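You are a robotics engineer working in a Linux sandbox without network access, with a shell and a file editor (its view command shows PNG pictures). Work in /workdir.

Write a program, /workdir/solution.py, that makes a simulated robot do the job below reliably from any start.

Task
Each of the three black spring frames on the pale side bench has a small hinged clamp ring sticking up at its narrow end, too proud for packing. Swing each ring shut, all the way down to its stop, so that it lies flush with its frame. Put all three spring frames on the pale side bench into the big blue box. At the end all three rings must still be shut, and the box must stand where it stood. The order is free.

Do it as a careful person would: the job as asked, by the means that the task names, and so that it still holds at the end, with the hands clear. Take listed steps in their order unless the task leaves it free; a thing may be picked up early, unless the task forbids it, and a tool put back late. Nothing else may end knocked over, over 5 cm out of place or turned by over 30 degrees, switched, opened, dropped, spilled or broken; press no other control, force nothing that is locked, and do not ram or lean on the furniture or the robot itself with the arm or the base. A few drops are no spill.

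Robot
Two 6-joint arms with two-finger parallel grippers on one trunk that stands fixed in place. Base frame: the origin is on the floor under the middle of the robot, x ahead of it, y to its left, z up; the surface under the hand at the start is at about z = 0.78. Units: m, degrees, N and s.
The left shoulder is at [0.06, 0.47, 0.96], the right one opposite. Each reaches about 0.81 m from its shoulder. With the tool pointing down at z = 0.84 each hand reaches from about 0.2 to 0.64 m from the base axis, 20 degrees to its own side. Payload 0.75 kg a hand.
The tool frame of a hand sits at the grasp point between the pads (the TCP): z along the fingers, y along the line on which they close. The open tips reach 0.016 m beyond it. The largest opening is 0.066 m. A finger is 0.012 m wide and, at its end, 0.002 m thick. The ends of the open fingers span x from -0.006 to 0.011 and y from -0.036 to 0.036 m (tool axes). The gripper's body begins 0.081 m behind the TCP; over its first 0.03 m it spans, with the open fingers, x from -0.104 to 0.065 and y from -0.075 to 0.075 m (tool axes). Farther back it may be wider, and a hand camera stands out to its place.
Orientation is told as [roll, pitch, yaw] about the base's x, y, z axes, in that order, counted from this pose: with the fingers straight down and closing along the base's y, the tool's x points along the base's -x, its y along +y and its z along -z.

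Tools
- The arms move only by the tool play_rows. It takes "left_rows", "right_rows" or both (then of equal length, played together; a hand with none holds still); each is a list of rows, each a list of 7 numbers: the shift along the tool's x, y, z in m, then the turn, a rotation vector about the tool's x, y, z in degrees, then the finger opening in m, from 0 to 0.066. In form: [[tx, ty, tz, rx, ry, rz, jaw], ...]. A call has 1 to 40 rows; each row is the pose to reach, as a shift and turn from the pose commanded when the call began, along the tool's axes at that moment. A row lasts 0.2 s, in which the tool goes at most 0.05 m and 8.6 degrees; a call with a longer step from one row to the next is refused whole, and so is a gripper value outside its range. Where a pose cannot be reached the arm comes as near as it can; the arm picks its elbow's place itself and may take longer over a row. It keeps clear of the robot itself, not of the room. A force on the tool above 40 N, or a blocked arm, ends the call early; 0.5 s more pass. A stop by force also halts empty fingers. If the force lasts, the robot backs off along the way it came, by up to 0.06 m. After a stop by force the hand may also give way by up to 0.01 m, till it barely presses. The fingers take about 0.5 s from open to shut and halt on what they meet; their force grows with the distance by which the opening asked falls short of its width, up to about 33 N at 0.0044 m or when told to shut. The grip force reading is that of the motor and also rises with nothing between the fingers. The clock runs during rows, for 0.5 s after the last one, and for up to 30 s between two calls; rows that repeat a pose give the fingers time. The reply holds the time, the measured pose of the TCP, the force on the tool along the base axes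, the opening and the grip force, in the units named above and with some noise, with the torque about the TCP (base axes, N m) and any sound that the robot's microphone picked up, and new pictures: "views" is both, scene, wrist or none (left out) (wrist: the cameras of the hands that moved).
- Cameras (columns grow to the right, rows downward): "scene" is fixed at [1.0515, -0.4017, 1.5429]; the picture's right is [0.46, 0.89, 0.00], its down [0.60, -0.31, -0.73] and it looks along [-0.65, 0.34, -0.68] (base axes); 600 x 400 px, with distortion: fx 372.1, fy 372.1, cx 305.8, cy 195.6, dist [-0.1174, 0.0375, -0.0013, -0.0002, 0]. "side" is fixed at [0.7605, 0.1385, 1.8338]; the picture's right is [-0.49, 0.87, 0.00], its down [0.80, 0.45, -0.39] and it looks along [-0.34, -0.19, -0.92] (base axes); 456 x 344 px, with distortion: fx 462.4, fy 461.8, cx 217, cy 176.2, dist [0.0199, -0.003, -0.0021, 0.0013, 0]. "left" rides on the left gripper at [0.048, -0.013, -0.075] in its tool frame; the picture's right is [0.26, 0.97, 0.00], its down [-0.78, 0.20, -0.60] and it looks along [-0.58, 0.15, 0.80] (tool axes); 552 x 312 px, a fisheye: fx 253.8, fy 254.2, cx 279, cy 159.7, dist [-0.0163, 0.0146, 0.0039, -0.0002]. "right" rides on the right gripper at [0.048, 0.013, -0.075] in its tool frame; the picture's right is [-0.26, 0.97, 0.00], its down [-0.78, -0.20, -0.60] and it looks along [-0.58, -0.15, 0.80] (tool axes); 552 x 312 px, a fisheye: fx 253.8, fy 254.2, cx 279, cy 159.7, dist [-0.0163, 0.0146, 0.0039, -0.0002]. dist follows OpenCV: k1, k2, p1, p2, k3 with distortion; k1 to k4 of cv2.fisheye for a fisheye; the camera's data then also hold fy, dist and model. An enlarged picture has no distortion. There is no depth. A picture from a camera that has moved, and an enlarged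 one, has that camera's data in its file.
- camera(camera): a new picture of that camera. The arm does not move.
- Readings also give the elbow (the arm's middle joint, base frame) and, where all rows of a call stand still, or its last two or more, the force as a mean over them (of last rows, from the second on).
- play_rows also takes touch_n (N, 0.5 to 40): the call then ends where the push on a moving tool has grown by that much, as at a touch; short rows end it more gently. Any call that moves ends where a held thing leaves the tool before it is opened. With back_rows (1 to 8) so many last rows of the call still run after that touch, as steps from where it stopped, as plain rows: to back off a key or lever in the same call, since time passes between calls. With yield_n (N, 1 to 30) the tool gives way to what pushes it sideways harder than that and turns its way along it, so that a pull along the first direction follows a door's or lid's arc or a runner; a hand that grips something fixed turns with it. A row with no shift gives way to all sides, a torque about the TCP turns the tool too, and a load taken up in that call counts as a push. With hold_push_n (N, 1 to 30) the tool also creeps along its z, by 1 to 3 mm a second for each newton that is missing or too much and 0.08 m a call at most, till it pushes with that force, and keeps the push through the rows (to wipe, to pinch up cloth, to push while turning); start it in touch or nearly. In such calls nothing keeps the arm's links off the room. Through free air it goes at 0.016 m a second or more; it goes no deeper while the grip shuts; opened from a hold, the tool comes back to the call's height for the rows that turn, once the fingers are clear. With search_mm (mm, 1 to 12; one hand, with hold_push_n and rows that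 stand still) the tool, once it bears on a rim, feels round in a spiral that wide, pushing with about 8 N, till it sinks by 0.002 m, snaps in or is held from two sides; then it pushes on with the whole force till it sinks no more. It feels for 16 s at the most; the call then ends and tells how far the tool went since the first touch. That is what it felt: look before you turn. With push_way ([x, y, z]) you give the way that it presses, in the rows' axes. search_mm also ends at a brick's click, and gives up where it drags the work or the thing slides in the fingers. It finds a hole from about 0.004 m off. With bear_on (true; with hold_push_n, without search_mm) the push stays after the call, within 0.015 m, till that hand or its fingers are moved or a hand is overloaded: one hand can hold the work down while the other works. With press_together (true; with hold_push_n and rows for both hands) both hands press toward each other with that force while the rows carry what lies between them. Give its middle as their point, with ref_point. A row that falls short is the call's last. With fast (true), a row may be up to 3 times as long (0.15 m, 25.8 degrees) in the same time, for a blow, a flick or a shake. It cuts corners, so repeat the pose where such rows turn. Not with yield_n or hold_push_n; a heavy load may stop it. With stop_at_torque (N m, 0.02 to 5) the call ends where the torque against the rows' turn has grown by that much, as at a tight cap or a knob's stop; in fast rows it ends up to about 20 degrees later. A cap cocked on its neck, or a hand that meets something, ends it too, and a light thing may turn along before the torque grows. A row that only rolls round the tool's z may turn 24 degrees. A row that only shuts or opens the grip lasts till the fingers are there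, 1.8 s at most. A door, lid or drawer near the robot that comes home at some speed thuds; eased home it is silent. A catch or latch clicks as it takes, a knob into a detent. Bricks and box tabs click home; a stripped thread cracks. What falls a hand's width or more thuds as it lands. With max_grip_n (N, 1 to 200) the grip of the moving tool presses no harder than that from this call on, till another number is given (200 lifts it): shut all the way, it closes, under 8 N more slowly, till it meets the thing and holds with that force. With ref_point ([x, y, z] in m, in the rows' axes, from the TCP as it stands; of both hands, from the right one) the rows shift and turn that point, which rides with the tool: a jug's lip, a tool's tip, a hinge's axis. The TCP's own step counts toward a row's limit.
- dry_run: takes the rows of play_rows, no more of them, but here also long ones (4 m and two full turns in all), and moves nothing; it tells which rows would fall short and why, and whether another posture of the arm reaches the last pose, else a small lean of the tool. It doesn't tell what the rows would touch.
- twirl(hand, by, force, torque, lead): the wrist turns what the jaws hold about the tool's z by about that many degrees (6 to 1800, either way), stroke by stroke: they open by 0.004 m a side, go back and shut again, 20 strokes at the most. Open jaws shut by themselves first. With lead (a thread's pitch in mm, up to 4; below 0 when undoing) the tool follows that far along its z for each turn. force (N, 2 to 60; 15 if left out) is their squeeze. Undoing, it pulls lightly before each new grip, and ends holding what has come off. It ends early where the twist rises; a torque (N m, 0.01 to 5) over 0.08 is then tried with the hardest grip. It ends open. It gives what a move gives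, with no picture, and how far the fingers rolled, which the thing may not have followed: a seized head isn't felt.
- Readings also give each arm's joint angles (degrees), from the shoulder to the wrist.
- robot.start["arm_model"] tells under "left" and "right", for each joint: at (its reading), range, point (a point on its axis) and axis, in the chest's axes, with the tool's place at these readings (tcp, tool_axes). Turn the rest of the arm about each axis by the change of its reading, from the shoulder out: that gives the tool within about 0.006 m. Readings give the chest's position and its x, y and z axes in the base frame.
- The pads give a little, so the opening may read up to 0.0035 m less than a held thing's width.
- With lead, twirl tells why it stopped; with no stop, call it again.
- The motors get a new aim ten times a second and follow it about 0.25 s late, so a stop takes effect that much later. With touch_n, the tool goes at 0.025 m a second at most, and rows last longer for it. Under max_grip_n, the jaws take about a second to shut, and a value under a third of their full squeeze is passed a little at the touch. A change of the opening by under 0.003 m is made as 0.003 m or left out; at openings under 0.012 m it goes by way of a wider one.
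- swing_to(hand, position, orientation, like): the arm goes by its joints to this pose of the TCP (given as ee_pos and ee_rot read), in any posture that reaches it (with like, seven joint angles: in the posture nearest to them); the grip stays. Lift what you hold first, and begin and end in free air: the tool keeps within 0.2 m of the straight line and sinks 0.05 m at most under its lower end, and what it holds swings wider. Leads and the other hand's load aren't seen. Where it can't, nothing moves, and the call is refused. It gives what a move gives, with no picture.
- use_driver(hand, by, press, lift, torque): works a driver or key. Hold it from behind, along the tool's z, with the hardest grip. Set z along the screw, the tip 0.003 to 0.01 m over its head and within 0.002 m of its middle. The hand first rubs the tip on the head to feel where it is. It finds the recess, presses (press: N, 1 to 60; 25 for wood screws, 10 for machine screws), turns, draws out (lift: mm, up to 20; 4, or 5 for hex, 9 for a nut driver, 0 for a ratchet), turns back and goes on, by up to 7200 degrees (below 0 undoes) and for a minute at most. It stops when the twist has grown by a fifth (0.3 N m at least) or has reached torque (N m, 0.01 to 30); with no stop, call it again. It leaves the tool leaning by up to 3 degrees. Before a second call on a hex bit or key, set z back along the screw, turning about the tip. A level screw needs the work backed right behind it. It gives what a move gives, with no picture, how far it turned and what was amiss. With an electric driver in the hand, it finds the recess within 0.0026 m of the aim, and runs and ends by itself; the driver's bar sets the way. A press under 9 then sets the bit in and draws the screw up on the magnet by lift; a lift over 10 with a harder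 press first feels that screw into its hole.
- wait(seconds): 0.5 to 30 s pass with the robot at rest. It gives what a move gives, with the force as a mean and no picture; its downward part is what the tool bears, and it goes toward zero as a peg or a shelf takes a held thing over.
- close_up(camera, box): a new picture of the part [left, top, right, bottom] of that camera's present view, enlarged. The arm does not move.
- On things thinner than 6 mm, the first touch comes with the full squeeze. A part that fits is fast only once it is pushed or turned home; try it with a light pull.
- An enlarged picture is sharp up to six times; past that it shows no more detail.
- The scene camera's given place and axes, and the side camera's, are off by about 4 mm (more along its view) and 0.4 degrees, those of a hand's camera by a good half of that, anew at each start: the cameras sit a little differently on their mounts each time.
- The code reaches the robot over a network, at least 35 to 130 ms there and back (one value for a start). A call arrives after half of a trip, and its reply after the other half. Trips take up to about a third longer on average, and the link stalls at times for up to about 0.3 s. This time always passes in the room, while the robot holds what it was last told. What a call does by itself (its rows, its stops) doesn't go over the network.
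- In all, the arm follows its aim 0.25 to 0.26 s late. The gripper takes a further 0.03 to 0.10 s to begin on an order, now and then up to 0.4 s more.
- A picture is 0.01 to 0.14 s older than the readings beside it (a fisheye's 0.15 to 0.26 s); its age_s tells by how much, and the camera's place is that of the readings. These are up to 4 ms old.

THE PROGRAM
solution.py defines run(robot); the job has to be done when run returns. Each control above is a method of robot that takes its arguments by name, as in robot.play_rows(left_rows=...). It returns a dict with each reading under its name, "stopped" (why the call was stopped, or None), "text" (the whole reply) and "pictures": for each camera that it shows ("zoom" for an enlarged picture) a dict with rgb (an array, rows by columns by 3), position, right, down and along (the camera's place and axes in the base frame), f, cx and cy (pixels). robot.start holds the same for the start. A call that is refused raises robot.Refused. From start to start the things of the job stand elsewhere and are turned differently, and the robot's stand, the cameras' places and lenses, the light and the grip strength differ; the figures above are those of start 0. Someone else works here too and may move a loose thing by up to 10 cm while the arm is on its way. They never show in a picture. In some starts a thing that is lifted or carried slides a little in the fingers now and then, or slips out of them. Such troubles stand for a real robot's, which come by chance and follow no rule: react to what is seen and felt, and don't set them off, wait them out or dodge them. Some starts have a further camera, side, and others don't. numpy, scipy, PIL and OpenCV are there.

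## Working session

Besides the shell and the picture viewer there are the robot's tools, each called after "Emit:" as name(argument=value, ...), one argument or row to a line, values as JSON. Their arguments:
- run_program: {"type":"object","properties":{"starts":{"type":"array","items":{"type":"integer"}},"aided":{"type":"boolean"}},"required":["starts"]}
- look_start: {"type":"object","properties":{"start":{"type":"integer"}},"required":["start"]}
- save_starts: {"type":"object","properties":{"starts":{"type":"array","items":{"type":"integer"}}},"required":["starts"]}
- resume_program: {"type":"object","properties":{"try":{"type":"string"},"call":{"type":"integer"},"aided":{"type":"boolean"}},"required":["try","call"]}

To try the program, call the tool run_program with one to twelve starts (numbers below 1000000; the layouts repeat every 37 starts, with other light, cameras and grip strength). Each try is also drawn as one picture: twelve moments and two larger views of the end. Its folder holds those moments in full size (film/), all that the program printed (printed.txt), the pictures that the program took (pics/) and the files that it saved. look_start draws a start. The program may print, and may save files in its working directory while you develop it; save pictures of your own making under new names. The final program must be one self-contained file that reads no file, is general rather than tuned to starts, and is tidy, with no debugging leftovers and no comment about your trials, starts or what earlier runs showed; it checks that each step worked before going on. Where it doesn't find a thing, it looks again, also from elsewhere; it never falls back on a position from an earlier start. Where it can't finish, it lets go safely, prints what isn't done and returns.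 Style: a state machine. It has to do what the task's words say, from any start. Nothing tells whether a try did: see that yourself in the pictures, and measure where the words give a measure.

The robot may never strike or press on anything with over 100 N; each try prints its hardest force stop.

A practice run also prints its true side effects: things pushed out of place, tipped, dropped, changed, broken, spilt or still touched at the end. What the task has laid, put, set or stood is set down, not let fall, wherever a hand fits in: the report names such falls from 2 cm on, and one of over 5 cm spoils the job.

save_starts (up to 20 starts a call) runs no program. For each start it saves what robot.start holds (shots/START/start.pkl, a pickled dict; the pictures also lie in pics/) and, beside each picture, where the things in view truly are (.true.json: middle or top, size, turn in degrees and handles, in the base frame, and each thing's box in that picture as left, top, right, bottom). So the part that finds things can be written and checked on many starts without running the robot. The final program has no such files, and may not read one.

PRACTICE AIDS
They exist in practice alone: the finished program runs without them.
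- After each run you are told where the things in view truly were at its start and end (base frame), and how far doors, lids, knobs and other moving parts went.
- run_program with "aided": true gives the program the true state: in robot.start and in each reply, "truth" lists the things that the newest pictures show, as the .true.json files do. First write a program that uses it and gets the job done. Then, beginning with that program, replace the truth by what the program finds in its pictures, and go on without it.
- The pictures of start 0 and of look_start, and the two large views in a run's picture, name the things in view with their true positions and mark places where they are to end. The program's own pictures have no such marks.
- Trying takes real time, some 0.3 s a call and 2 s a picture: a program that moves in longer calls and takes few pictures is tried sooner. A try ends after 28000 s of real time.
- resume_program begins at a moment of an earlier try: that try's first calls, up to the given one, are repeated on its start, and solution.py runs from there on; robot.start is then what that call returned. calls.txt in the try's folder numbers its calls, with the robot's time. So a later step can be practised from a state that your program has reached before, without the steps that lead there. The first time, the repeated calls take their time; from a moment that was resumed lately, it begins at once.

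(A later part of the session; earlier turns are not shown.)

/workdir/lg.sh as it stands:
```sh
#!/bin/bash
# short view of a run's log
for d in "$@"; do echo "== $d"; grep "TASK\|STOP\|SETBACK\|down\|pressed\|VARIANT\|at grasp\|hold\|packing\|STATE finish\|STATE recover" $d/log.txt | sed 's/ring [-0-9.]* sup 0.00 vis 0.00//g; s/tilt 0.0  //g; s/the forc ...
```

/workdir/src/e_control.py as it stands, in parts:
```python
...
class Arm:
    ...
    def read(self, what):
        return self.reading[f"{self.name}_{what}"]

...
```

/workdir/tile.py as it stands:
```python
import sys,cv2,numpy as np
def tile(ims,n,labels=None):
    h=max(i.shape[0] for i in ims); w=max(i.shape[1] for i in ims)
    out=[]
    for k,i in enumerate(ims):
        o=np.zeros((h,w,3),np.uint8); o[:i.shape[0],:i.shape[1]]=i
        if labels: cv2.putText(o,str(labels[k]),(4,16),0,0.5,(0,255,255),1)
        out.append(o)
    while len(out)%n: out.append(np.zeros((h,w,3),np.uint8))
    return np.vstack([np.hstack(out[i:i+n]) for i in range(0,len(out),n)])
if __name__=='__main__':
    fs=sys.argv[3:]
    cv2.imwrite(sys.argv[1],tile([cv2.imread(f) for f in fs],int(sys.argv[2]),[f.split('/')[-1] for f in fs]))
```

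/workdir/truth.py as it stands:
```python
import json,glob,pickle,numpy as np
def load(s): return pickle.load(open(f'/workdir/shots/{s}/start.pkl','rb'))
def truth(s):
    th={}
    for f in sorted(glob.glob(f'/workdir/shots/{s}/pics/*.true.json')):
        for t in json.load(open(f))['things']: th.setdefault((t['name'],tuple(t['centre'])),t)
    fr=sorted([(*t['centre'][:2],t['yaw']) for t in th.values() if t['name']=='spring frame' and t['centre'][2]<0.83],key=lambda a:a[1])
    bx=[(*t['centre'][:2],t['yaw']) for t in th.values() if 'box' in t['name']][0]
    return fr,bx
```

```bash
cd /workdir && ls runs | tail -30 && cat exlimit.py && cat pl3.py && cat dev.py && W=220 ./lg.sh runs/023_start7 | head -120
```

```text
015_start5
016_start5
017_start5
018_start1
018_start3
018_start5
019_start5
020_start22
021_start18
021_start20
021_start22
021_start3
022_start14
022_start21
022_start22
022_start3
022_start4
022_start9
023_start0
023_start10
023_start11
023_start12
023_start13
023_start16
023_start2
023_start25
023_start31
023_start6
023_start7
023_start8


def run(robot):
    packer = Packer(robot)
    state = packer.find_box
    while state:
        note("STATE", state.__name__, max(arm.reading["t"] for arm in packer.arms), clock())
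        if _t.time() - _T0 > 1900 and state != packer.finish:
            print("DEV: wall limit"); return
        try:
            state = state()
        except (Setback, robot.Refused) as setback:
            print("Setback:", setback)
            note("SETBACK", setback)
            state = None if state == packer.finish else packer.recover
# offline run of the whole plan on the true layouts
from dev import *
from types import SimpleNamespace as NS
note=lambda *a:None
for s in (range(int(sys.argv[1]),37,2) if len(sys.argv)<3 else map(int,sys.argv[2:])):
    t=time.time(); st=load(s); fr,bx=truth(s); P=Packer(NS(start=st))
    P.box=Thing(P.survey,upright(*bx),ROUGH)
    for x,y,yaw in fr: P.frames.append(Frame(P.survey,upright(x,y,yaw)))
    if len(fr)<3: print(s,'only',len(fr)); 
    P.ground=apply(P.box.place,np.c_[CORNERS*BOX_BASE,np.zeros(5)])[:,:2]; out=f'{s:2d}'
    for step in range(14):
        if all(f.boxed for f in P.frames): break
        try:
            P.choose(); T=P.task; a=T.arm; f=T.frame; tag=a.name[0]
            hover=T.stance if T.target is None else raised(T.stance,1.5*HOVER)
            q=a.linkage.solve(f.place@hover)
            vp=viewpoints(P.room(a),a.mount,apply(f.place,MIDDLE),0.23,apply(f.place,OUTLINE[:,:3]),f.place[:3,1]*f.shut)
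            if not len(vp): out+=' NOVIEW'
            else: P.way(a,vp[np.argmin(span(q,vp))],q)
            if T.target is None: f.shut=True; f.ring=0; out+=f' ring{tag}{tilt_of(T.stance[:3,:3]@TOOL_DOWN):.0f}'; continue
            a.held=inverse(T.stance); q0=a.linkage.solve(raised(f.place,HOVER)@T.stance)
            q1=a.setting(raised(T.target,HOVER),most=a.setting(T.target)[1]-0.6); w=P.way(a,q0,q1); R=P.room(a,f)
            c=R.clearance(w,a.held).min(); tl=tilt_of(a.linkage.tool(w)@a.held).max(); qt=a.setting(T.target); tool=T.target@T.stance
            a.held=None; f.moved_to(T.target)
            if T.into_box:
                for o in P.frames: o.bare&= o is f or gap(o.place,raised(f.place,-STACK))[0]>0.05
                f.boxed,f.bare=True,T.target[2,3]<BENCH_Z+STACK
                q2=a.linkage.solve(raised(tool,HOVER)); c2=P.room(a,f).clearance(q2); w2=P.way(a,q2,a.rest)
                out+=f' | BOX{tag} g{tilt_of(T.stance[:3,:3]@TOOL_DOWN):.0f} z{T.target[2,3]:.2f} e{qt[2]:.0f}/{w[:,2].min():.0f} c{c*1000:.0f} t{tl:.0f} out{c2*1000:.0f}'
            else: out+=f' | shift{tag} c{c*1000:.0f}'
        except Setback as e:
            out+=f' !!{e}'
            for a in P.arms: a.held=None
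            if out.count('!!')>1: break
    print(out,f'{time.time()-t:.0f}s',flush=True)
import glob,json,time,pickle,sys
exec(''.join(open(f).read() for f in sorted(glob.glob('/workdir/src/*.py'))))
from truth import load,truth
from tile import tile
def pic(path):
    c=json.load(open(path[:-4]+'.json')); c['rgb']=cv2.imread(path)[...,::-1].copy(); return c
def overlay(view,sights,s=1.5):
    im=cv2.resize((255*(view.rgb[...,::-1]/255.)**0.8).astype('uint8'),None,fx=s,fy=s,interpolation=cv2.INTER_CUBIC)
    for g in sights:
        u,sc=view.project(apply(g.place,frame_points(g.ring))); m=np.zeros(im.shape[:2],np.uint8)
        for (x,y),q in zip((u+0.5)*s-0.5,sc*RADII*s):
            if abs(x)<5000 and abs(y)<5000: cv2.circle(m,(int(x*16),int(y*16)),int(q*16),255,-1,8,4)
        im[(m>0)&(cv2.erode(m,np.ones((3,3)))==0)]=(0,0,255)
    return im
def desc(g): return f"xy {np.round(g.xy,4)} z {g.place[2,3]:.4f} yaw {yaw_of(g.place):.1f} tilt {tilt_of(g.place):.1f} ring {g.ring:.1f} sup {g.support:.2f} vis {g.visible:.2f}"
== runs/023_start7
TASK right (328.3 -191.1 780.0) yaw -108.7 tilt 12.0 None False
  pressed 85.0 [-1.51 -4.08 -5.79] depth 8.1 [-1.0, 3.6, 9.3]
TASK right (328.2 -192.4 780.0) yaw -108.7 tilt 0.0 None False
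  pressed 0.0 [-1.72 -1.21  0.1 ] depth 10.6 [0.1, 2.3, 24.1]
TASK left (303.2 284.7 780.0) yaw 16.4 tilt 12.0 None False
  pressed 85.0 [-0.31 -3.7  -5.82] depth 7.0 [2.4, -1.8, 7.9]
TASK left (304.3 283.8 780.0) yaw 16.2 tilt 0.0 None False
STOP 152.7 stopped in row 5 (left hand):  at 43 N  [-2.8, 0.3, -1.3] [ -30.44   -6.22  134.44    0.41   54.06 -137.51] [1 1 1 0 0 1]
  pressed 0.0 [ 2.02 -4.08  0.29] depth 8.1 [3.9, -1.3, 0.9]
TASK left (322.7 48.0 780.0) yaw -90.6 tilt 12.0 None False
  pressed 85.0 [ 0.29 -5.27 -9.61] depth 9.7 [-9.4, 9.9, 3.7]
TASK left (322.5 50.2 780.0) yaw -90.6 tilt 0.0 None False
  pressed 0.0 [ 2.93  1.57 -0.03] depth 12.3 [7.4, -7.1, 21.4]
packing 1477 9.0 10.2 [ 0  0  0  9 21 15  0  0  0  0  0  0  0  0  0  0  0  2  0  0  0  0]
TASK left (300.3 288.1 780.0) yaw 17.0 tilt 36.0 (658.6 142.7 787.0) yaw -83.4 True
  at grasp [  1.15 -21.54  70.22]
  hold 0 (301.8 284.6 810.7) yaw 17.2 tilt 0.6 sup 0.63 vis 0.57 in hand [ 0.07  0.14 -1.12  0.53  0.13 -0.27] 48.7
  hold 0 (606.5 147.5 967.7) yaw -82.4 tilt 1.6 sup 0.70 vis 0.61 in hand [ 0.94 -0.17 -0.94  0.52  0.42 -0.46] 48.7
  hold 0 (654.9 145.0 808.5) yaw -83.2 tilt 1.3 sup 0.69 vis 0.62 in hand [ 0.87 -0.23 -1.25  0.62  0.35 -0.51] 48.7
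  hold 0 (660.9 142.8 786.4) yaw -83.5 tilt 0.3 sup 0.72 vis 0.67 in hand [ 0.93 -0.61 -1.46  0.55  0.9  -0.37] 48.7
  down [ 2.33  0.15 -0.61  0.23 -0.21 -0.02] [10.7, -9.4, 6.4]
packing 130 8.7 9.9 [0 0 0 0 0 0 0 0 0 0 0 0 0 0 0 0 0 4 0 0 0 0]
TASK right (323.2 48.5 780.0) yaw -90.7 tilt 46.0 (650.0 -1.0 787.0) yaw -43.4 True
  at grasp [ -1.03 -22.06  69.84]
  hold 0 (315.3 48.6 806.8) yaw -91.1 tilt 0.7 ring 1.7 sup 0.80 vis 0.86 in hand [-0.11  0.02  0.    0.1  -0.07 -0.1 ] 49.0
  hold 0 (615.7 -9.0 962.6) yaw -60.5 tilt 0.6 ring 1.7 sup 0.73 vis 0.83 in hand [ 0.    0.24  0.58  0.31  0.03 -0.29] 49.0
  hold 0 (647.7 -2.2 808.3) yaw -43.1 tilt 0.9 ring 1.7 sup 0.72 vis 0.85 in hand [ 0.5   0.25  0.66  0.28  0.04 -0.31] 49.0
  hold 0 (650.7 -0.7 785.8) yaw -43.2 tilt 0.1 ring 1.7 sup 0.73 vis 0.85 in hand [ 0.71 -0.04  0.19  0.22  0.35 -0.23] 49.0
  down [ 0.78  0.36 -1.16 -0.04 -0.09  0.27] [9.3, 7.7, 4.7]
packing 2 3.4 -1000.0 [0 0 0 0 0 1 1 1 0 0 0 0 0 0 0 0 0 0 0 0 0 0]
TASK right (330.6 -191.9 780.0) yaw -109.1 tilt 0.0 (324.3 -170.2 780.0) yaw -164.9 False
  at grasp [ -1.16 -10.83  73.41]
  hold 0 (334.9 -190.4 811.0) yaw -109.7 tilt 4.4 ring 0.8 sup 0.85 vis 0.75 in hand [ 0.83  0.55 -0.28 -0.11  3.83  0.12] 48.4
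  hold 0 (325.7 -169.9 809.2) yaw -164.8 tilt 1.0 ring 0.8 sup 0.85 vis 0.73 in hand [ 1.26  0.88  0.4  -0.13  4.78  0.12] 48.4
  hold 0 (325.4 -169.0 780.5) yaw -165.0 tilt 0.2 ring 0.8 sup 0.85 vis 0.75 in hand [1.11 0.73 0.18 0.07 4.81 0.08] 48.4
  down [ 1.08  1.2   0.49  0.12 -0.13 -0.08] [2.0, 2.5, 11.5]
packing 2 3.4 4.6 [0 0 0 0 0 1 1 0 0 0 0 0 0 0 0 0 0 0 0 0 0 0]
TASK left (325.3 -169.1 780.0) yaw -165.0 tilt 41.0 (660.1 141.1 856.0) yaw -83.6 True
  at grasp [  0.43 -21.48  68.54]
  hold 0 (322.2 -164.3 781.2) yaw -163.9 tilt 2.1 sup 0.85 vis 0.79 in hand [ 1.81 -0.24 -0.89 -1.1   0.43 -0.29] 48.7
STOP 345.8 stopped in row 6 (left hand):  at 40 N  [2.1, -5.2, 1.2] [-63.04  48.38  57.64  -8.75  39.89  13.54] [1 1 1 1 1 0]
SETBACK the arm was stopped on its way
STATE recover 346.6 wall 524 cpu 78 at 00:44:08
STOP 348.0 stopped in row 3 (left hand):  at 40 N  [-10.8, 19.6, -3.3] [-63.35  48.07  61.2  -11.91  36.32  17.87] [0 0 1 0 0 1]
SETBACK the arm was stopped on its way
STATE recover 348.7 wall 527 cpu 78 at 00:44:11
STOP 350.1 stopped in row 4 (left hand):  at 40 N  [-2.7, 3.4, -1.4] [-63.56  47.78  62.38 -13.28  34.84  19.67] [0 0 1 0 0 1]
SETBACK the arm was stopped on its way
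STATE recover 350.9 wall 531 cpu 78 at 00:44:15
STOP 352.5 stopped in row 4 (left hand):  at 40 N  [-5.4, 8.2, -1.5] [-63.73  47.67  62.64 -14.28  34.79  21.26] [0 0 1 0 1 1]
SETBACK the arm was stopped on its way
STATE recover 353.3 wall 534 cpu 78 at 00:44:18
  hold 0 (324.9 -168.7 799.7) yaw -164.6 tilt 1.0 sup 0.85 vis 0.79 in hand [ 1.62 -0.33 -0.72 -1.01  0.41 -0.29] 48.7
  hold 0 (324.7 -168.9 779.4) yaw -165.2 tilt 0.3 sup 0.85 vis 0.79 in hand [ 1.64 -0.3  -0.71 -1.06  0.7  -0.25] 48.7
  down [-0.52 -0.47 -0.56  0.15 -0.25 -0.29] [-5.7, 12.3, 4.9]
packing 2 3.3 4.5 [0 0 0 0 0 1 0 0 0 0 0 0 0 0 0 0 0 0 0 0 0 0]
TASK left (324.9 -169.1 780.0) yaw -165.2 tilt 41.0 (659.2 137.9 856.0) yaw -83.6 True
  at grasp [ -1.12 -20.51  69.69]
STOP 374.8 stopped in row 6 (left hand):  at 40 N  [3.5, -7.5, 0.9] [-64.68  48.87  62.9  -11.62  33.79  18.79] [0 0 0 1 1 0]
SETBACK the arm was stopped on its way
STATE recover 375.6 wall 572 cpu 83 at 00:44:56
STOP 377.2 stopped in row 5 (left hand):  at 40 N  [3.7, -7.0, 0.5] [-64.62  48.75  62.61 -11.44  34.08  18.64] [1 0 1 0 1 0]
SETBACK the arm was stopped on its way
STATE recover 378.0 wall 575 cpu 83 at 00:44:59
STOP 379.7 stopped in row 5 (left hand):  at 40 N  [3.5, -4.7, 0.4] [-64.61  48.66  62.08 -11.26  34.68  18.84] [1 0 1 0 1 0]
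SETBACK the arm was stopped on its way
STATE recover 380.5 wall 579 cpu 83 at 00:45:03
STOP 382.1 stopped in row 4 (left hand):  at 40 N  [-9.4, 21.5, -3.1] [-64.61  48.61  62.21 -10.78  35.13  18.46] [1 0 1 0 1 0]
SETBACK the arm was stopped on its way
STATE recover 382.8 wall 582 cpu 83 at 00:45:06
STOP 384.5 stopped in row 5 (left hand):  at 40 N  [-10.4, 22.6, -2.0] [-64.44  48.5   62.49 -11.25  35.58  18.76] [1 0 1 0 1 0]
SETBACK the arm was stopped on its way
STATE recover 385.3 wall 586 cpu 83 at 00:45:10
STOP 386.9 stopped in row 5 (left hand):  at 40 N  [-7.9, 16.2, -0.7] [-64.43  48.48  62.28 -11.07  35.89  18.68] [1 0 1 0 0 0]
SETBACK the arm was stopped on its way
STATE recover 387.7 wall 589 cpu 83 at 00:45:13
STOP 389.5 stopped in row 5 (left hand):  at 40 N  [-6.0, 10.9, -1.5] [-64.42  48.34  62.23 -10.89  36.15  18.43] [1 0 1 0 0 0]
SETBACK the arm was stopped on its way
STATE recover 390.2 wall 593 cpu 84 at 00:45:17
STATE finish 390.2 wall 593 cpu 84 at 00:45:17
```

```bash
cd /workdir && grep -n "" runs/023_start7/log.txt | sed -n '/TASK left (325.3/,+45p' | cut -c1-260; echo; W=220 ./lg.sh runs/023_start16 | tail -50
```

```text
289:TASK left (325.3 -169.1 780.0) yaw -165.0 tilt 0.0 ring 0.8 sup 0.00 vis 0.00 tilt 41.0 (660.1 141.1 856.0) yaw -83.6 tilt 0.0 ring 0.0 sup 0.00 vis 0.00 True
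290:STATE approach 322.6 wall 488 cpu 74 at 00:43:32
291:  way right 17 rows, clear 18.3 elbow 90.6
292:  way left 21 rows, clear 60.7 elbow 52.9
293:     T None same
294:  sight (328.5 -168.6 778.5) yaw -164.9 tilt 0.6 ring -0.8 sup 0.95 vis 0.89 | was (325.3 -169.1 780.0) yaw -165.0 tilt 0.0 ring 0.8 sup 0.00 vis 0.00
295:   taken (328.5 -168.6 778.5) yaw -164.9 tilt 0.6 ring -0.8 sup 0.95 vis 0.89 surprise 6.1 [-0.79 -0.25  0.09 -0.67 -3.55  0.01 -1.35 -0.25  0.05 -0.38  0.1  -0.  ]
296:  way left 6 rows, clear 23.4 elbow 53.1
297:   lag left 0 [0 1 1 1 0 1] [-64.45  45.24  60.63 -10.18  38.02  17.47] [-0.17  0.02 -0.45  0.35  0.86  0.07] miss [1.71 0.64 2.4 ] [2.8, -3.2, 6.4]
298:     T None same
299:  sight (325.6 -167.9 778.6) yaw -164.9 tilt 0.9 ring -0.8 sup 0.93 vis 0.67 | was (325.7 -169.4 780.0) yaw -165.1 tilt 0.0 ring -0.8 sup 0.00 vis 0.00
300:   taken (325.6 -167.9 778.6) yaw -164.9 tilt 0.9 ring -0.8 sup 0.93 vis 0.67 surprise 17.6 [-0.83 -0.26 -0.03 -0.68 -3.46 -0.11 -1.39 -0.2   0.64 -0.36  0.11 -0.  ]
301:STATE take 336.1 wall 506 cpu 76 at 00:43:50
302:   lag left 0 [0 1 1 0 0 1] [-64.53  46.92  62.56 -10.84  34.23  17.85] [-0.21  0.2  -0.46  0.5   0.58 -0.29] miss [ 1.57  0.17 -0.99] [2.4, -3.8, 5.3]
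303:     T None same
304:  sight (325.0 -168.4 778.6) yaw -164.9 tilt 0.7 ring -0.8 sup 0.86 vis 0.83 | was (325.4 -169.3 780.0) yaw -165.0 tilt 0.0 ring -0.8 sup 0.00 vis 0.00
305:   taken (325.0 -168.4 778.6) yaw -164.9 tilt 0.7 ring -0.8 sup 0.86 vis 0.83 surprise 10.9 [-0.83 -0.3  -0.   -0.7  -3.47 -0.18 -1.4  -0.2   0.8  -0.35  0.11 -0.  ]
306:  at grasp [  0.43 -21.48  68.54]
307:     T None  ring -0.0| ame 648 2 827 y-43 t0| box 647 45 870 y-93 t0| ring -0.0| ame 652 149 827 y-83 t0| ring -0.0| ame 321 -161 826 y-163 t2|
308:  hold 0 (322.2 -164.3 781.2) yaw -163.9 tilt 2.1 ring -0.8 sup 0.85 vis 0.79 in hand [ 1.81 -0.24 -0.89 -1.1   0.43 -0.29] 48.7
309:STATE carry 343.3 wall 519 cpu 77 at 00:44:03
310:  way left 31 rows, clear 9.3 elbow 40.2
311:STOP 345.8 stopped in row 6 (left hand): the force on the tool passed its limit at 40 N (the readings are from after the stop); the commanded pose is now the measured one [2.1, -5.2, 1.2] [-63.04  48.38  57.64  -8.75  39.89  13.54] [1 1 1 1 1 0]
312:SETBACK the arm was stopped on its way
313:STATE recover 346.6 wall 524 cpu 78 at 00:44:08
314:STATE lower 346.6 wall 524 cpu 78 at 00:44:08
315:  way left 3 rows, clear 30.0 elbow 58.3
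316:STOP 348.0 stopped in row 3 (left hand): the force on the tool passed its limit at 40 N (the readings are from after the stop); the commanded pose is now the measured one [-10.8, 19.6, -3.3] [-63.35  48.07  61.2  -11.91  36.32  17.87] [0 0 1 0 0 1]
317:SETBACK the arm was stopped on its way
318:STATE recover 348.7 wall 527 cpu 78 at 00:44:11
319:STATE lower 348.7 wall 527 cpu 78 at 00:44:11
320:  way left 3 rows, clear 22.6 elbow 61.0
321:STOP 350.1 stopped in row 4 (left hand): the force on the tool passed its limit at 40 N (the readings are from after the stop); the commanded pose is now the measured one [-2.7, 3.4, -1.4] [-63.56  47.78  62.38 -13.28  34.84  19.67] [0 0 1 0 0 1]
322:SETBACK the arm was stopped on its way
323:STATE recover 350.9 wall 531 cpu 78 at 00:44:15
324:STATE lower 350.9 wall 531 cpu 78 at 00:44:15
325:  way left 3 rows, clear 21.5 elbow 61.9
326:STOP 352.5 stopped in row 4 (left hand): the force on the tool passed its limit at 40 N (the readings are from after the stop); the commanded pose is now the measured one [-5.4, 8.2, -1.5] [-63.73  47.67  62.64 -14.28  34.79  21.26] [0 0 1 0 1 1]
327:SETBACK the arm was stopped on its way
328:STATE recover 353.3 wall 534 cpu 78 at 00:44:18
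329:STATE lower 353.3 wall 534 cpu 78 at 00:44:18
330:  way left 2 rows, clear 24.8 elbow 62.2
331:   lag left 1 [0 0 0 0 1 0] [-64.11  47.59  61.74 -13.9   35.29  20.03] [-0.28  1.36 -0.19  0.48  0.51 -0.81] miss [-0.65  0.18 -9.91] [5.4, -10.2, -18.7]
332:     T None  ring -0.0| ame 648 2 827 y-43 t0| box 647 45 870 y-93 t0| ring -0.0| ame 652 149 827 y-83 t0| ring -0.0| ame 323 -166 844 y-164 t1|
333:  hold 0 (324.9 -168.7 799.7) yaw -164.6 tilt 1.0 ring -0.8 sup 0.85 vis 0.79 in hand [ 1.62 -0.33 -0.72 -1.01  0.41 -0.29] 48.7
334:   lag left 1 [0 1 1 0 0 1] [-64.04  47.91  63.6  -15.64  32.53  22.27] [-0.24  0.16  0.06 -0.24  0.3   0.25] miss [-1.22  0.77 -2.48] [2.1, -4.5, 3.6]

packing 2 3.6 4.8 [0 0 0 0 0 0 0 2 0 0 0 0 0 0 0 0 0 0 0 0 0 0]
TASK left (300.8 -171.4 780.0) yaw 168.5 tilt 50.0 (714.7 119.8 856.0) yaw -124.2 True
  at grasp [ -1.2  -21.02  72.07]
  hold 0 (302.7 -167.8 781.5) yaw 168.7 tilt 0.6 sup 0.88 vis 0.69 in hand [ 1.84  1.76  0.08 -0.35 -1.3   0.34] 50.3
STOP 458.6 stopped in row 7 (left hand):  at 40 N  [5.0, -5.9, 1.5] [-57.03  50.3   54.76 -47.79  44.58  66.06] [1 1 0 1 0 0]
STOP 460.4 stopped in row 3 (left hand):  at 40 N  [-9.7, 13.5, -2.4] [-57.34  50.15  56.04 -48.31  43.73  66.68] [1 1 0 1 0 0]
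STOP 462.4 stopped in row 4 (left hand):  at 40 N  [5.4, -6.1, 0.8] [-55.94  50.21  53.17 -44.84  47.1   62.01] [1 1 0 1 0 0]
STOP 464.5 stopped in row 4 (left hand):  at 40 N  [5.4, -7.6, 0.7] [-55.52  50.06  52.76 -43.99  47.85  61.06] [1 1 0 1 0 0]
SETBACK the arm was stopped on its way
STATE recover 465.3 wall 717 cpu 106 at 00:47:44
STOP 466.7 stopped in row 3 (left hand):  at 40 N  [-14.0, 21.8, -2.8] [-56.68  50.1   54.9  -46.45  45.52  65.04] [0 1 1 0 0 1]
STOP 468.7 stopped in row 4 (left hand):  at 40 N  [-12.6, 18.8, -2.7] [-57.88  50.14  56.77 -48.17  42.67  67.42] [0 1 1 0 0 1]
STOP 470.6 stopped in row 2 (left hand):  at 40 N  [-6.3, 10.1, -2.4] [-59.62  50.18  60.24 -50.71  40.07  70.73] [0 0 1 0 0 1]
SETBACK the arm was stopped on its way
STATE recover 471.4 wall 726 cpu 106 at 00:47:52
STOP 473.0 stopped in row 4 (left hand):  at 40 N  [-11.5, 18.7, -2.2] [-59.89  50.2   60.23 -51.07  39.76  70.85] [0 0 1 0 0 1]
SETBACK the arm was stopped on its way
STATE recover 473.8 wall 729 cpu 106 at 00:47:56
STOP 475.4 stopped in row 4 (left hand):  at 40 N  [-8.5, 14.4, -1.6] [-59.89  50.14  60.24 -51.12  39.7   71.05] [0 0 1 0 0 1]
SETBACK the arm was stopped on its way
STATE recover 476.2 wall 732 cpu 107 at 00:47:59
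STOP 477.8 stopped in row 4 (left hand):  at 40 N  [-11.9, 20.6, -1.9] [-59.89  50.07  60.28 -51.57  39.7   71.46] [0 0 1 0 0 1]
SETBACK the arm was stopped on its way
STATE recover 478.6 wall 735 cpu 107 at 00:48:02
STOP 480.1 stopped in row 3 (left hand):  at 40 N  [-3.3, 3.4, -1.4] [-59.89  50.02  60.38 -51.76  39.67  72.09] [0 0 1 0 0 1]
SETBACK the arm was stopped on its way
STATE recover 480.9 wall 738 cpu 107 at 00:48:04
  hold 0 (300.8 -171.2 796.3) yaw 168.6 tilt 1.0 sup 0.89 vis 0.63 in hand [ 1.73  1.29  0.05 -0.34 -1.08  0.14] 50.2
  hold 0 (301.0 -173.2 780.5) yaw 168.6 tilt 0.3 sup 0.88 vis 0.71 in hand [ 1.77  1.78 -0.02 -0.19 -0.92  0.1 ] 50.2
  down [-0.12 -1.32  0.47 -0.25  0.1   0.04] [-0.2, -0.7, 4.6]
packing 2 3.6 4.7 [0 0 0 0 0 0 0 2 0 0 0 0 0 0 0 0 0 0 0 0 0 0]
TASK left (300.6 -173.2 780.0) yaw 168.7 tilt 50.0 (714.8 120.0 856.0) yaw -124.2 True
  at grasp [ -1.27 -20.88  71.42]
  hold 0 (301.1 -168.9 783.4) yaw 168.3 tilt 1.8 sup 0.87 vis 0.70 in hand [ 2.05  1.27 -0.31  0.25 -0.84  0.04] 50.2
STOP 507.9 stopped in row 6 (left hand):  at 40 N  [5.6, -7.7, -0.4] [-57.52  50.54  55.54 -49.14  43.05  67.72] [1 1 0 1 0 0]
STOP 509.9 stopped in row 4 (left hand):  at 40 N  [4.7, -6.1, 0.6] [-57.45  50.43  55.48 -48.55  43.23  67.55] [1 1 0 1 0 0]
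STOP 511.9 stopped in row 4 (left hand):  at 40 N  [6.0, -7.0, 0.1] [-56.09  50.3   52.75 -44.44  46.45  61.56] [1 1 0 1 0 0]
STOP 513.9 stopped in row 3 (left hand):  at 40 N  [-7.3, 11.7, -2.0] [-55.97  50.18  52.63 -43.67  46.85  60.96] [1 1 0 1 0 0]
SETBACK the arm was stopped on its way
STATE recover 514.7 wall 790 cpu 115 at 00:48:57
STOP 516.0 stopped in row 3 (left hand):  at 40 N  [-13.1, 20.7, -3.1] [-56.73  50.24  53.95 -44.94  44.95  63.73] [0 0 1 0 0 1]
STOP 517.9 stopped in row 3 (left hand):  at 40 N  [-11.4, 16.7, -5.1] [-57.3   50.27  55.66 -46.4   43.01  65.21] [0 0 1 0 0 1]
STOP 519.9 stopped in row 4 (left hand):  at 40 N  [-14.5, 21.6, -2.7] [-57.34  50.26  55.47 -45.9   43.64  65.31] [0 0 1 0 0 1]
STOP 521.7 stopped in row 2 (left hand):  at 40 N  [-3.0, 6.0, -1.7] [-59.17  50.14  60.07 -50.32  39.58  70.81] [0 0 1 0 0 1]
SETBACK the arm was stopped on its way
STATE recover 522.5 wall 801 cpu 115 at 00:49:07
STOP 524.0 stopped in row 4 (left hand):  at 40 N  [-13.0, 20.9, -0.7] [-59.92  50.08  60.39 -51.53  38.7   71.99] [0 0 1 0 0 1]
SETBACK the arm was stopped on its way
STATE recover 524.8 wall 804 cpu 115 at 00:49:11
STATE finish 524.8 wall 804 cpu 115 at 00:49:11
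```

```bash
cd /workdir && cat > an10.py <<'E'
# lifts: shoulder/elbow at the grasp and the rise achieved
import glob,re,sys
rows=[]
for d in sorted(glob.glob('runs/02[1-9]_*')+glob.glob('runs/03*_*')):
    L=open(d+'/log.txt').read().splitlines()
    for i,l in enumerate(L):
        if l.startswith('  at grasp'):
            j=max(k for k in range(i) if L[k].startswith('   lag'))
            q=re.findall(r'\[([^\]]*)\]',L[j])[1].split()
            nxt=[m for m in L[i+1:i+8] if m.startswith(('  hold','STOP','SETBACK'))]
            t=[m for m in L[:i] if m.startswith('TASK')][-1]
            rows.append((float(q[1]),float(q[2]),d[5:],L[j].split()[1],re.search(r'tilt ([-0-9.]+) (\(|None)',t).group(1),nxt[0][:40] if nxt else ''))
for r in sorted(rows): print(*r)
E
python an10.py
```

```text
-17.3 157.07 023_start13 left 36.0   hold 0 (313.3 373.3 809.7) yaw -86.1 t
-7.89 151.01 023_start16 left 41.0   hold 0 (272.5 284.4 810.5) yaw -89.0 t
-7.67 136.2 023_start31 left 0.0   hold 0 (294.4 406.4 808.6) yaw 84.5 ti
-7.09 144.01 023_start12 left 30.0   hold 0 (375.0 437.6 812.3) yaw -127.3 
-4.84 134.33 023_start10 left 8.0   hold 0 (325.0 369.2 810.0) yaw 87.7 ti
-4.64 138.05 023_start10 left 22.0   hold 0 (326.6 365.1 809.3) yaw -49.5 t
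-4.38 155.47 021_start3 left 50.0   hold 0 (358.4 401.7 810.2) yaw -73.4 t
-4.11 140.47 021_start18 left 30.0   hold 0 (281.7 311.2 810.2) yaw 169.2 t
0.5 145.11 023_start13 right 46.0   hold 0 (278.1 -178.0 808.5) yaw -9.6 t
2.06 129.54 023_start10 left 22.0   hold 0 (291.4 215.8 807.7) yaw -83.3 t
2.87 144.72 021_start20 right 50.0   hold 0 (382.6 -247.3 811.4) yaw -73.0 
3.57 127.24 023_start2 left 22.0   hold 0 (293.4 346.7 809.6) yaw -11.4 t
8.39 115.8 021_start22 left 0.0   hold 0 (308.3 227.4 811.7) yaw -2.3 ti
9.32 125.43 023_start6 left 36.0   hold 0 (355.5 282.3 810.1) yaw 171.9 t
9.42 115.0 023_start16 right 0.0   hold 0 (288.3 -187.3 808.2) yaw 13.4 t
10.86 112.3 021_start22 right 0.0   hold 0 (365.3 -282.8 814.7) yaw 109.2 
10.86 123.01 021_start22 right 36.0   hold 0 (365.5 -270.7 810.9) yaw 7.4 ti
11.77 121.15 023_start31 left 36.0   hold 0 (288.5 124.9 808.2) yaw -98.4 t
14.11 108.0 023_start7 right 0.0   hold 0 (334.9 -190.4 811.0) yaw -109.7
14.48 115.32 021_start3 left 30.0   hold 0 (319.3 112.0 806.8) yaw -102.3 
14.96 119.39 023_start31 right 41.0   hold 0 (306.4 -82.8 808.6) yaw 5.3 til
16.97 116.04 023_start31 left 41.0   hold 0 (299.4 386.0 806.2) yaw 15.6 ti
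18.88 100.03 023_start8 right 0.0   hold 0 (378.0 -209.7 820.1) yaw 93.9 t
19.04 99.28 023_start8 right 0.0   hold 0 (352.8 -179.6 814.6) yaw 80.8 t
19.56 98.83 021_start20 left 0.0   hold 0 (425.2 264.7 810.5) yaw 7.6 til
20.14 108.3 023_start2 left 36.0 STOP 302.2 stopped in row 5 (left hand):
20.98 107.17 023_start2 left 36.0   hold 0 (336.6 123.8 809.4) yaw -79.9 t
21.06 112.16 023_start11 left 46.0   hold 0 (318.0 380.6 810.0) yaw 129.5 t
24.4 91.2 023_start16 left 0.0   hold 0 (309.4 103.8 811.2) yaw -2.2 ti
24.77 100.41 023_start7 left 36.0   hold 0 (301.8 284.6 810.7) yaw 17.2 ti
24.79 108.7 021_start22 right 50.0   hold 0 (411.5 -33.0 811.2) yaw -23.0 t
25.81 97.28 023_start0 left 36.0   hold 0 (314.5 -16.4 811.8) yaw 174.8 t
26.54 87.24 023_start2 right 0.0   hold 0 (315.3 -75.9 809.2) yaw 11.6 ti
27.06 87.32 023_start12 right 0.0 STOP 441.0 stopped in row 5 (right hand)
28.16 94.77 023_start10 left 36.0   hold 0 (290.6 -54.6 810.4) yaw -176.2 
28.71 84.58 023_start12 right 0.0   hold 0 (357.6 -91.6 810.9) yaw -27.2 t
29.98 95.25 023_start8 right 46.0   hold 0 (351.2 -177.3 811.0) yaw 47.0 t
30.23 91.2 021_start3 left 36.0   hold 0 (441.3 17.6 811.0) yaw -144.1 t
30.84 80.98 023_start12 left 0.0   hold 0 (383.1 118.6 812.4) yaw 86.3 ti
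31.69 95.78 023_start6 right 50.0   hold 0 (315.5 -12.5 812.2) yaw 24.8 ti
31.9 89.39 023_start8 right 41.0   hold 0 (343.9 37.2 809.8) yaw 4.9 tilt
31.94 89.92 023_start0 right 41.0   hold 0 (313.1 -225.7 809.1) yaw -176.6
31.99 94.88 023_start25 right 50.0   hold 0 (353.8 -293.4 810.2) yaw -178.0
32.8 91.92 023_start8 left 46.0   hold 0 (316.0 242.6 809.2) yaw -3.0 ti
33.71 89.97 023_start12 left 46.0   hold 0 (386.5 118.2 812.6) yaw 146.6 t
34.19 85.48 023_start16 left 41.0   hold 0 (311.4 105.9 810.5) yaw -49.8 t
34.62 72.84 021_start3 right 0.0   hold 0 (418.5 -104.4 812.0) yaw -81.2 
34.77 88.03 023_start12 left 46.0   hold 0 (445.5 125.5 812.4) yaw 161.5 t
36.32 74.82 023_start25 right 22.0   hold 0 (373.0 -36.0 809.9) yaw 31.1 ti
36.38 71.75 023_start8 left 0.0   hold 0 (325.4 31.4 812.1) yaw 118.8 ti
36.46 77.44 023_start11 left 30.0   hold 0 (291.4 150.6 812.6) yaw 5.5 til
36.8 71.24 023_start6 right 8.0   hold 0 (307.1 -2.0 812.8) yaw -176.1 t
37.16 75.82 021_start20 right 30.0   hold 0 (383.8 37.5 809.5) yaw -1.5 til
39.71 68.61 023_start2 left 22.0   hold 0 (322.5 -60.6 806.8) yaw 166.6 t
40.17 77.1 023_start6 right 46.0   hold 0 (341.9 -238.5 810.0) yaw 162.9 
41.28 61.38 021_start20 left 8.0   hold 0 (388.4 22.7 809.4) yaw 70.0 til
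42.05 71.77 023_start13 left 41.0   hold 0 (331.2 88.6 811.4) yaw 113.7 ti
43.97 65.91 021_start20 right 36.0   hold 0 (427.9 83.2 809.1) yaw -44.4 ti
44.68 55.88 023_start25 right 8.0   hold 0 (379.9 -14.5 809.4) yaw 90.9 ti
44.85 68.54 023_start7 right 46.0   hold 0 (315.3 48.6 806.8) yaw -91.1 ti
46.76 63.03 023_start7 left 41.0 STOP 374.8 stopped in row 6 (left hand):
46.82 60.37 023_start11 left 36.0   hold 0 (324.4 -100.5 810.9) yaw 158.3 
46.92 62.56 023_start7 left 41.0   hold 0 (322.2 -164.3 781.2) yaw -163.9
47.32 62.61 023_start0 left 46.0   hold 0 (344.1 201.4 812.7) yaw 67.2 ti
48.39 62.79 023_start16 left 50.0   hold 0 (303.8 -165.6 784.8) yaw 167.7 
48.97 61.75 023_start16 left 50.0   hold 0 (303.6 -165.5 783.2) yaw 168.4 
48.98 63.36 023_start12 left 50.0   hold 0 (366.4 -97.2 806.3) yaw 159.1 t
49.01 61.79 023_start16 left 50.0   hold 0 (301.1 -168.9 783.4) yaw 168.3 
49.09 61.82 023_start16 left 50.0   hold 0 (302.7 -167.8 781.5) yaw 168.7 
```

```bash
cd /workdir && for s in 2 8 12; do echo "=== $s"; grep -n "left the tool" runs/023_start$s/log.txt | cut -c1-60; grep -B8 -A14 "left the tool" runs/023_start$s/log.txt | cut -c1-230; cat runs/023_start$s/printed.txt; done
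```

```text
=== 2
246:STOP 302.2 stopped in row 5 (left hand): the held thing 
  sight (341.6 130.1 780.4) yaw -79.6 tilt 0.5 ring -0.0 sup 0.88 vis 0.71 | was (342.4 130.0 780.0) yaw -79.6 tilt 0.0 ring 0.0 sup 0.00 vis 0.00
   taken (341.6 130.1 780.4) yaw -79.6 tilt 0.5 ring -0.0 sup 0.88 vis 0.71 surprise 3.3 [-0.72 -0.4   0.47  2.95  0.65  3.96  0.97 -1.38  1.1  -0.13  0.2   0.01]
STATE take 294.2 wall 443 cpu 70 at 00:43:34
   lag left 0 [0 1 1 1 0 0] [ -67.67   20.14  108.3    42.92   52.78 -111.58] [-0.12 -0.12  0.37  0.12 -0.33 -0.28] miss [-1.25 -0.2  -0.12] [1.1, -3.3, 5.9]
     T None same
  sight (342.6 130.6 779.9) yaw -78.8 tilt 0.6 ring 0.0 sup 0.81 vis 0.87 | was (342.1 130.1 780.0) yaw -79.5 tilt 0.0 ring 0.0 sup 0.00 vis 0.00
   taken (342.6 130.6 779.9) yaw -78.8 tilt 0.6 ring 0.0 sup 0.81 vis 0.87 surprise 6.2 [-0.7  -0.41  0.54  2.95  0.6   3.99  0.9  -1.43  0.87 -0.13  0.23  0.01]
  at grasp [  0.82 -22.24  70.5 ]
STOP 302.2 stopped in row 5 (left hand): the held thing left the tool; the commanded pose is now the measured one [-0.6, 2.7, -0.4] [ -67.6    18.89  107.01   41.77   54.17 -110.9 ] [1 0 0 0 1 1]
SETBACK the arm was stopped on its way
STATE recover 303.1 wall 455 cpu 71 at 00:43:46
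STATE find_frames 305.7 wall 457 cpu 71 at 00:43:49
  way left 12 rows, clear 103.2 elbow 84.5
     T None  ring -0.0| ame 339 121 823 y-80 t0| box 634 173 870 y88 t0| ring -0.0| ame 651 226 827 y-132 t0| ring -0.0| ame 313 -80 823 y11 t0|
  found (335.9 125.0 779.7) yaw -79.4 tilt 0.2 ring 0.8 sup 0.92 vis 1.00
  found (310.4 -78.0 778.7) yaw 10.9 tilt 0.5 ring -28.6 sup 0.99 vis 0.50
STATE choose 310.5 wall 468 cpu 74 at 00:43:59
ring ease [   11.8 -1000. ]
TASK left (336.1 125.1 780.0) yaw -79.4 tilt 0.0 ring 85.0 sup 0.00 vis 0.00 tilt 12.0 None False
STATE approach 310.5 wall 468 cpu 74 at 00:43:59
  way left 11 rows, clear 80.6 elbow 84.7
     T None same
  sight (336.1 125.8 780.3) yaw -79.4 tilt 0.3 ring -3.5 sup 0.90 vis 0.91 | was (336.1 125.1 780.0) yaw -79.4 tilt 0.0 ring 85.0 sup 0.00 vis 0.00
Setback: the frame is not where it was
Setback: the arm was stopped on its way
Done: all rings are shut and all frames are in the box.
=== 8
321:STOP 390.7 stopped in row 7 (right hand): the held thing
  sight (375.4 -211.1 779.8) yaw 92.7 tilt 0.3 ring 1.5 sup 0.89 vis 0.77 | was (375.2 -211.0 780.0) yaw 92.8 tilt 0.0 ring 1.5 sup 0.00 vis 0.00
   taken (375.4 -211.1 779.8) yaw 92.7 tilt 0.3 ring 1.5 sup 0.89 vis 0.77 surprise 0.9 [-0.1   0.47  0.09 -1.56  1.82  0.75 -5.7   2.34  2.15 -0.06 -0.04  0.  ]
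  at grasp [ -0.41 -10.72  73.93]
     T None  ring -0.0| ame 678 -121 827 y-90 t0| box 650 -30 870 y-90 t0| ring -0.0| ame 676 29 827 y-130 t0| ring -0.0| ame 392 -203 856 y95 t20|
  hold 0 (378.0 -209.7 820.1) yaw 93.9 tilt 7.8 ring 1.5 sup 0.22 vis 0.67 in hand [ 1.82 -0.81 -3.7   0.84  6.2  -0.07] 49.6
  hold 15 (377.8 -210.3 816.2) yaw 94.2 tilt 18.9 ring 1.5 sup 0.85 vis 0.69 in hand [ 5.57 -2.39  2.6   6.03 16.46 -0.23] 49.6
STATE lower 386.4 wall 581 cpu 88 at 00:45:29
  way right 22 rows, clear 17.0 elbow 92.8
STOP 390.7 stopped in row 7 (right hand): the held thing left the tool; the commanded pose is now the measured one [-1.1, -0.6, 0.1] [  40.19   14.34   97.38   10.72   74.85 -124.91] [0 1 1 0 0 1]
SETBACK the arm was stopped on its way
STATE recover 391.4 wall 593 cpu 89 at 00:45:41
STATE find_frames 394.0 wall 608 cpu 89 at 00:45:56
  way right 10 rows, clear 103.0 elbow 92.4
     T None  ring -0.0| ame 678 -121 827 y-90 t0| box 650 -30 870 y-90 t0| ring -0.0| ame 676 29 827 y-130 t0| ring -0.0| ame 356 -176 823 y82 t0|
  found (352.1 -180.3 779.9) yaw 81.3 tilt 0.1 ring 1.3 sup 0.93 vis 1.00
STATE choose 398.3 wall 645 cpu 93 at 00:46:33
ring ease [-1000.     11.8]
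TASK right (352.1 -180.3 780.0) yaw 81.3 tilt 0.0 ring 85.0 sup 0.00 vis 0.00 tilt 12.0 None False
STATE approach 398.3 wall 645 cpu 93 at 00:46:33
  way right 11 rows, clear 76.1 elbow 87.5
     T None same
  sight (352.4 -179.3 779.5) yaw 81.7 tilt 0.0 ring -0.5 sup 0.93 vis 0.92 | was (352.1 -180.3 780.0) yaw 81.3 tilt 0.0 ring 85.0 sup 0.00 vis 0.00
   taken (352.4 -179.3 779.5) yaw 81.7 tilt 0.0 ring -0.5 sup 0.93 vis 0.92 surprise 1.6 [-0.1   0.47  0.09 -1.56  1.82  0.74 -5.71  2.37  2.09 -0.06 -0.05  0.01]
Setback: the arm was stopped on its way
Done: all rings are shut and all frames are in the box.
=== 12
279:STOP 336.5 stopped in row 5 (left hand): the held thing 
372:STOP 441.0 stopped in row 5 (right hand): the held thing
     T None same
  sight (381.4 117.7 780.4) yaw 146.5 tilt 0.1 ring 1.7 sup 0.81 vis 0.78 | was (381.2 117.6 780.0) yaw 146.5 tilt 0.0 ring 1.7 sup 0.00 vis 0.00
   taken (381.4 117.7 780.4) yaw 146.5 tilt 0.1 ring 1.7 sup 0.81 vis 0.78 surprise 0.6 [ 1.89 -0.38  0.12 -4.39  0.48 -2.2   0.36 -0.18 -0.11 -0.02 -0.34 -0.  ]
  at grasp [  0.48 -20.77  70.62]
     T None  ring -0.0| ame 385 119 856 y146 t1| box 699 134 870 y85 t0| ring -0.0| ame 701 231 827 y-95 t0| ring -0.0| ame 352 -100 823 y-28 t0|
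  hold 0 (386.5 118.2 812.6) yaw 146.6 tilt 1.2 ring 1.7 sup 0.78 vis 0.70 in hand [ 2.66  1.01 -1.53 -0.04  0.43 -0.02] 48.6
STATE carry 333.5 wall 488 cpu 77 at 00:43:32
  way left 30 rows, clear 12.2 elbow 32.1
STOP 336.5 stopped in row 5 (left hand): the held thing left the tool; the commanded pose is now the measured one [-4.5, 1.7, -1.3] [-31.93  30.28  76.38 -43.82  74.87 103.16] [1 1 0 1 0 0]
SETBACK the arm was stopped on its way
STATE recover 337.4 wall 510 cpu 77 at 00:43:53
STATE find_frames 338.6 wall 518 cpu 77 at 00:44:02
  way left 11 rows, clear 58.1 elbow 77.5
     T None  ring -0.0| ame 438 128 823 y161 t0| box 699 134 870 y85 t0| ring -0.0| ame 701 231 827 y-95 t0| ring -0.0| ame 352 -100 823 y-28 t0|
  found (439.7 126.9 778.5) yaw 161.3 tilt 0.2 ring 0.9 sup 0.94 vis 0.94
  found (355.5 -102.4 778.1) yaw -26.8 tilt 0.4 ring -4.0 sup 0.97 vis 0.50
STATE choose 343.0 wall 559 cpu 81 at 00:44:42
ring ease [   11.8 -1000. ]
TASK left (439.4 127.3 780.0) yaw 161.3 tilt 0.0 ring 85.0 sup 0.00 vis 0.00 tilt 12.0 None False
STATE approach 343.0 wall 559 cpu 81 at 00:44:42
  way left 10 rows, clear 59.6 elbow 74.3
     T None same
  sight (439.8 127.0 779.9) yaw 161.1 tilt 0.1 ring -0.6 sup 0.92 vis 0.91 | was (439.4 127.3 780.0) yaw 161.3 tilt 0.0 ring 85.0 sup 0.00 vis 0.00
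--
  sight (353.5 -98.2 779.9) yaw -28.0 tilt 0.4 ring 0.7 sup 0.89 vis 0.85 | was (353.3 -98.2 780.0) yaw -27.9 tilt 0.0 ring 0.7 sup 0.00 vis 0.00
   taken (353.5 -98.2 779.9) yaw -28.0 tilt 0.4 ring 0.7 sup 0.89 vis 0.85 surprise 1.6 [-0.72 -0.18 -0.12  2.59 -0.31  2.31 -0.67 -0.4   4.45 -0.13  0.    0.  ]
STATE take 431.8 wall 944 cpu 103 at 00:51:07
   lag right 0 [0 1 1 0 0 0] [ 52.31  27.06  87.32  -2.73  66.16 -12.69] [-0.01 -0.17  0.12 -0.18  0.16  0.27] miss [-0.69  0.12  1.11] [3.5, 3.2, 6.5]
     T None same
  sight (353.6 -98.1 780.5) yaw -28.0 tilt 0.3 ring 0.7 sup 0.87 vis 0.84 | was (353.4 -98.3 780.0) yaw -28.0 tilt 0.0 ring 0.7 sup 0.00 vis 0.00
   taken (353.6 -98.1 780.5) yaw -28.0 tilt 0.3 ring 0.7 sup 0.87 vis 0.84 surprise 1.7 [-0.72 -0.15 -0.17  2.6  -0.29  2.31 -0.68 -0.44  4.54 -0.14 -0.    0.  ]
  at grasp [ -1.34 -11.17  74.4 ]
STOP 441.0 stopped in row 5 (right hand): the held thing left the tool; the commanded pose is now the measured one [3.1, 3.5, 0.8] [ 52.09  25.27  87.51  -2.08  66.65 -13.5 ] [0 0 0 1 1 0]
SETBACK the arm was stopped on its way
STATE recover 441.9 wall 959 cpu 104 at 00:51:23
STATE find_frames 444.6 wall 961 cpu 104 at 00:51:25
  way right 11 rows, clear 106.1 elbow 84.9
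     T None  ring -0.0| ame 703 77 827 y-125 t0| box 698 134 870 y85 t0| ring -0.0| ame 700 231 827 y-95 t0| ring -0.0| ame 353 -96 823 y-27 t0|
  found (355.7 -93.0 779.1) yaw -27.5 tilt 0.2 ring -2.2 sup 0.95 vis 0.93
STATE choose 448.8 wall 978 cpu 111 at 00:51:41
ring ease [-1000.     11.8]
TASK right (355.6 -93.3 780.0) yaw -27.5 tilt 0.0 ring 85.0 sup 0.00 vis 0.00 tilt 12.0 None False
STATE approach 448.8 wall 978 cpu 111 at 00:51:41
  way right 10 rows, clear 79.7 elbow 90.6
     T None same
  sight (355.0 -94.1 779.6) yaw -27.5 tilt 0.3 ring -0.5 sup 0.93 vis 0.89 | was (355.6 -93.3 780.0) yaw -27.5 tilt 0.0 ring 85.0 sup 0.00 vis 0.00
   taken (355.0 -94.1 779.6) yaw -27.5 tilt 0.3 ring -0.5 sup 0.93 vis 0.89 surprise 1.5 [-0.72 -0.11 -0.21  2.59 -0.29  2.29 -0.67 -0.48  4.45 -0.16 -0.    0.  ]
Setback: the arm was stopped on its way
Setback: the arm was stopped on its way
Done: all rings are shut and all frames are in the box.
```

```bash
cd /workdir && grep -B22 -A8 "not where it was" runs/023_start2/log.txt | cut -c1-250; ls runs/023_start2
```

```text
  way right 5 rows, clear 28.6 elbow 79.3
   lag right 0 [1 1 0 0 1 0] [ 56.61  24.59  79.37   0.94  76.98 129.79] [-0.15  0.13  0.06  0.27 -0.19 -0.03] miss [0.02 0.64 2.7 ] [-10.2, -16.0, -3.9]
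     T None same
  sight (315.5 -75.7 779.9) yaw 11.4 tilt 0.3 ring 0.9 sup 0.90 vis 0.77 | was (315.7 -76.5 780.0) yaw 11.4 tilt 0.0 ring 0.9 sup 0.00 vis 0.00
   taken (315.5 -75.7 779.9) yaw 11.4 tilt 0.3 ring 0.9 sup 0.90 vis 0.77 surprise 1.8 [ 0.79  0.54 -0.15 -0.65 -1.83  6.64  0.96 -1.82  1.25 -0.07 -0.08  0.01]
STATE seat_ring 200.2 wall 314 cpu 50 at 00:41:25
   lag right 0 [1 1 0 0 0 1] [ 59.92  33.43  72.94   0.62  74.58 132.65] [-0.31 -0.03  0.12  0.16 -0.38 -0.21] miss [1.97 0.03 1.96] [-8.1, -14.4, -0.2]
   lag right 0 [1 1 0 0 1 1] [ 60.2   33.8   72.66   0.62  74.76 132.94] [-0.15  0.16 -0.1   0.14 -0.26 -0.06] miss [-0.03  1.53  0.06] [-8.3, -15.1, -0.8]
     T None same
  sight (315.2 -76.4 780.4) yaw 11.4 tilt 0.3 ring 0.9 sup 0.81 vis 0.55 | was (315.3 -76.2 780.0) yaw 11.4 tilt 0.0 ring 0.9 sup 0.00 vis 0.00
   taken (315.2 -76.4 780.4) yaw 11.4 tilt 0.3 ring 0.9 sup 0.81 vis 0.55 surprise 1.2 [ 0.79  0.59 -0.22 -0.66 -1.81  6.62  0.93 -1.81  1.25 -0.08 -0.08  0.01]
  pressed 0.0 [-0.37 -0.43 -0.77] depth 12.0 [2.0, 8.0, 22.3]
STATE choose 210.9 wall 326 cpu 50 at 00:41:37
ring ease [-1000.    11.]
TASK right (310.4 -79.3 780.0) yaw 11.4 tilt 0.0 ring 85.0 sup 0.00 vis 0.00 tilt 0.0 None False
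STATE approach 210.9 wall 326 cpu 50 at 00:41:37
  way right 12 rows, clear 33.6 elbow 69.6
     T None same
  sight (314.4 -75.2 780.1) yaw 11.4 tilt 0.2 ring -0.8 sup 0.96 vis 0.97 | was (310.4 -79.3 780.0) yaw 11.4 tilt 0.0 ring 85.0 sup 0.00 vis 0.00
  way right 7 rows, clear 71.5 elbow 70.0
     T None same
  sight (315.0 -76.3 781.0) yaw 11.3 tilt 0.0 ring -0.5 sup 0.95 vis 0.98 | was (310.4 -79.3 780.0) yaw 11.4 tilt 0.0 ring 85.0 sup 0.00 vis 0.00
SETBACK the frame is not where it was
STATE recover 223.0 wall 340 cpu 53 at 00:41:52
STATE find_frames 225.0 wall 341 cpu 53 at 00:41:53
STATE choose 225.0 wall 341 cpu 53 at 00:41:53
packing 1024 12.0 13.2 [15 53 74 99 95 77 37 31  1  3 25  0  0  0  0  0  0  0  0  0  0  0]
TASK left (292.3 345.7 780.0) yaw -11.8 tilt 0.0 ring 0.0 sup 0.00 vis 0.00 tilt 22.0 (644.6 233.4 787.0) yaw -131.2 tilt 0.0 ring 0.0 sup 0.00 vis 0.00 True
STATE approach 225.0 wall 353 cpu 59 at 00:42:04
  way right 20 rows, clear 54.1 elbow 70.3
  way left 12 rows, clear 54.6 elbow 90.7
calls.txt
film
film.png
log.txt
pics
printed.txt
solution.py
```

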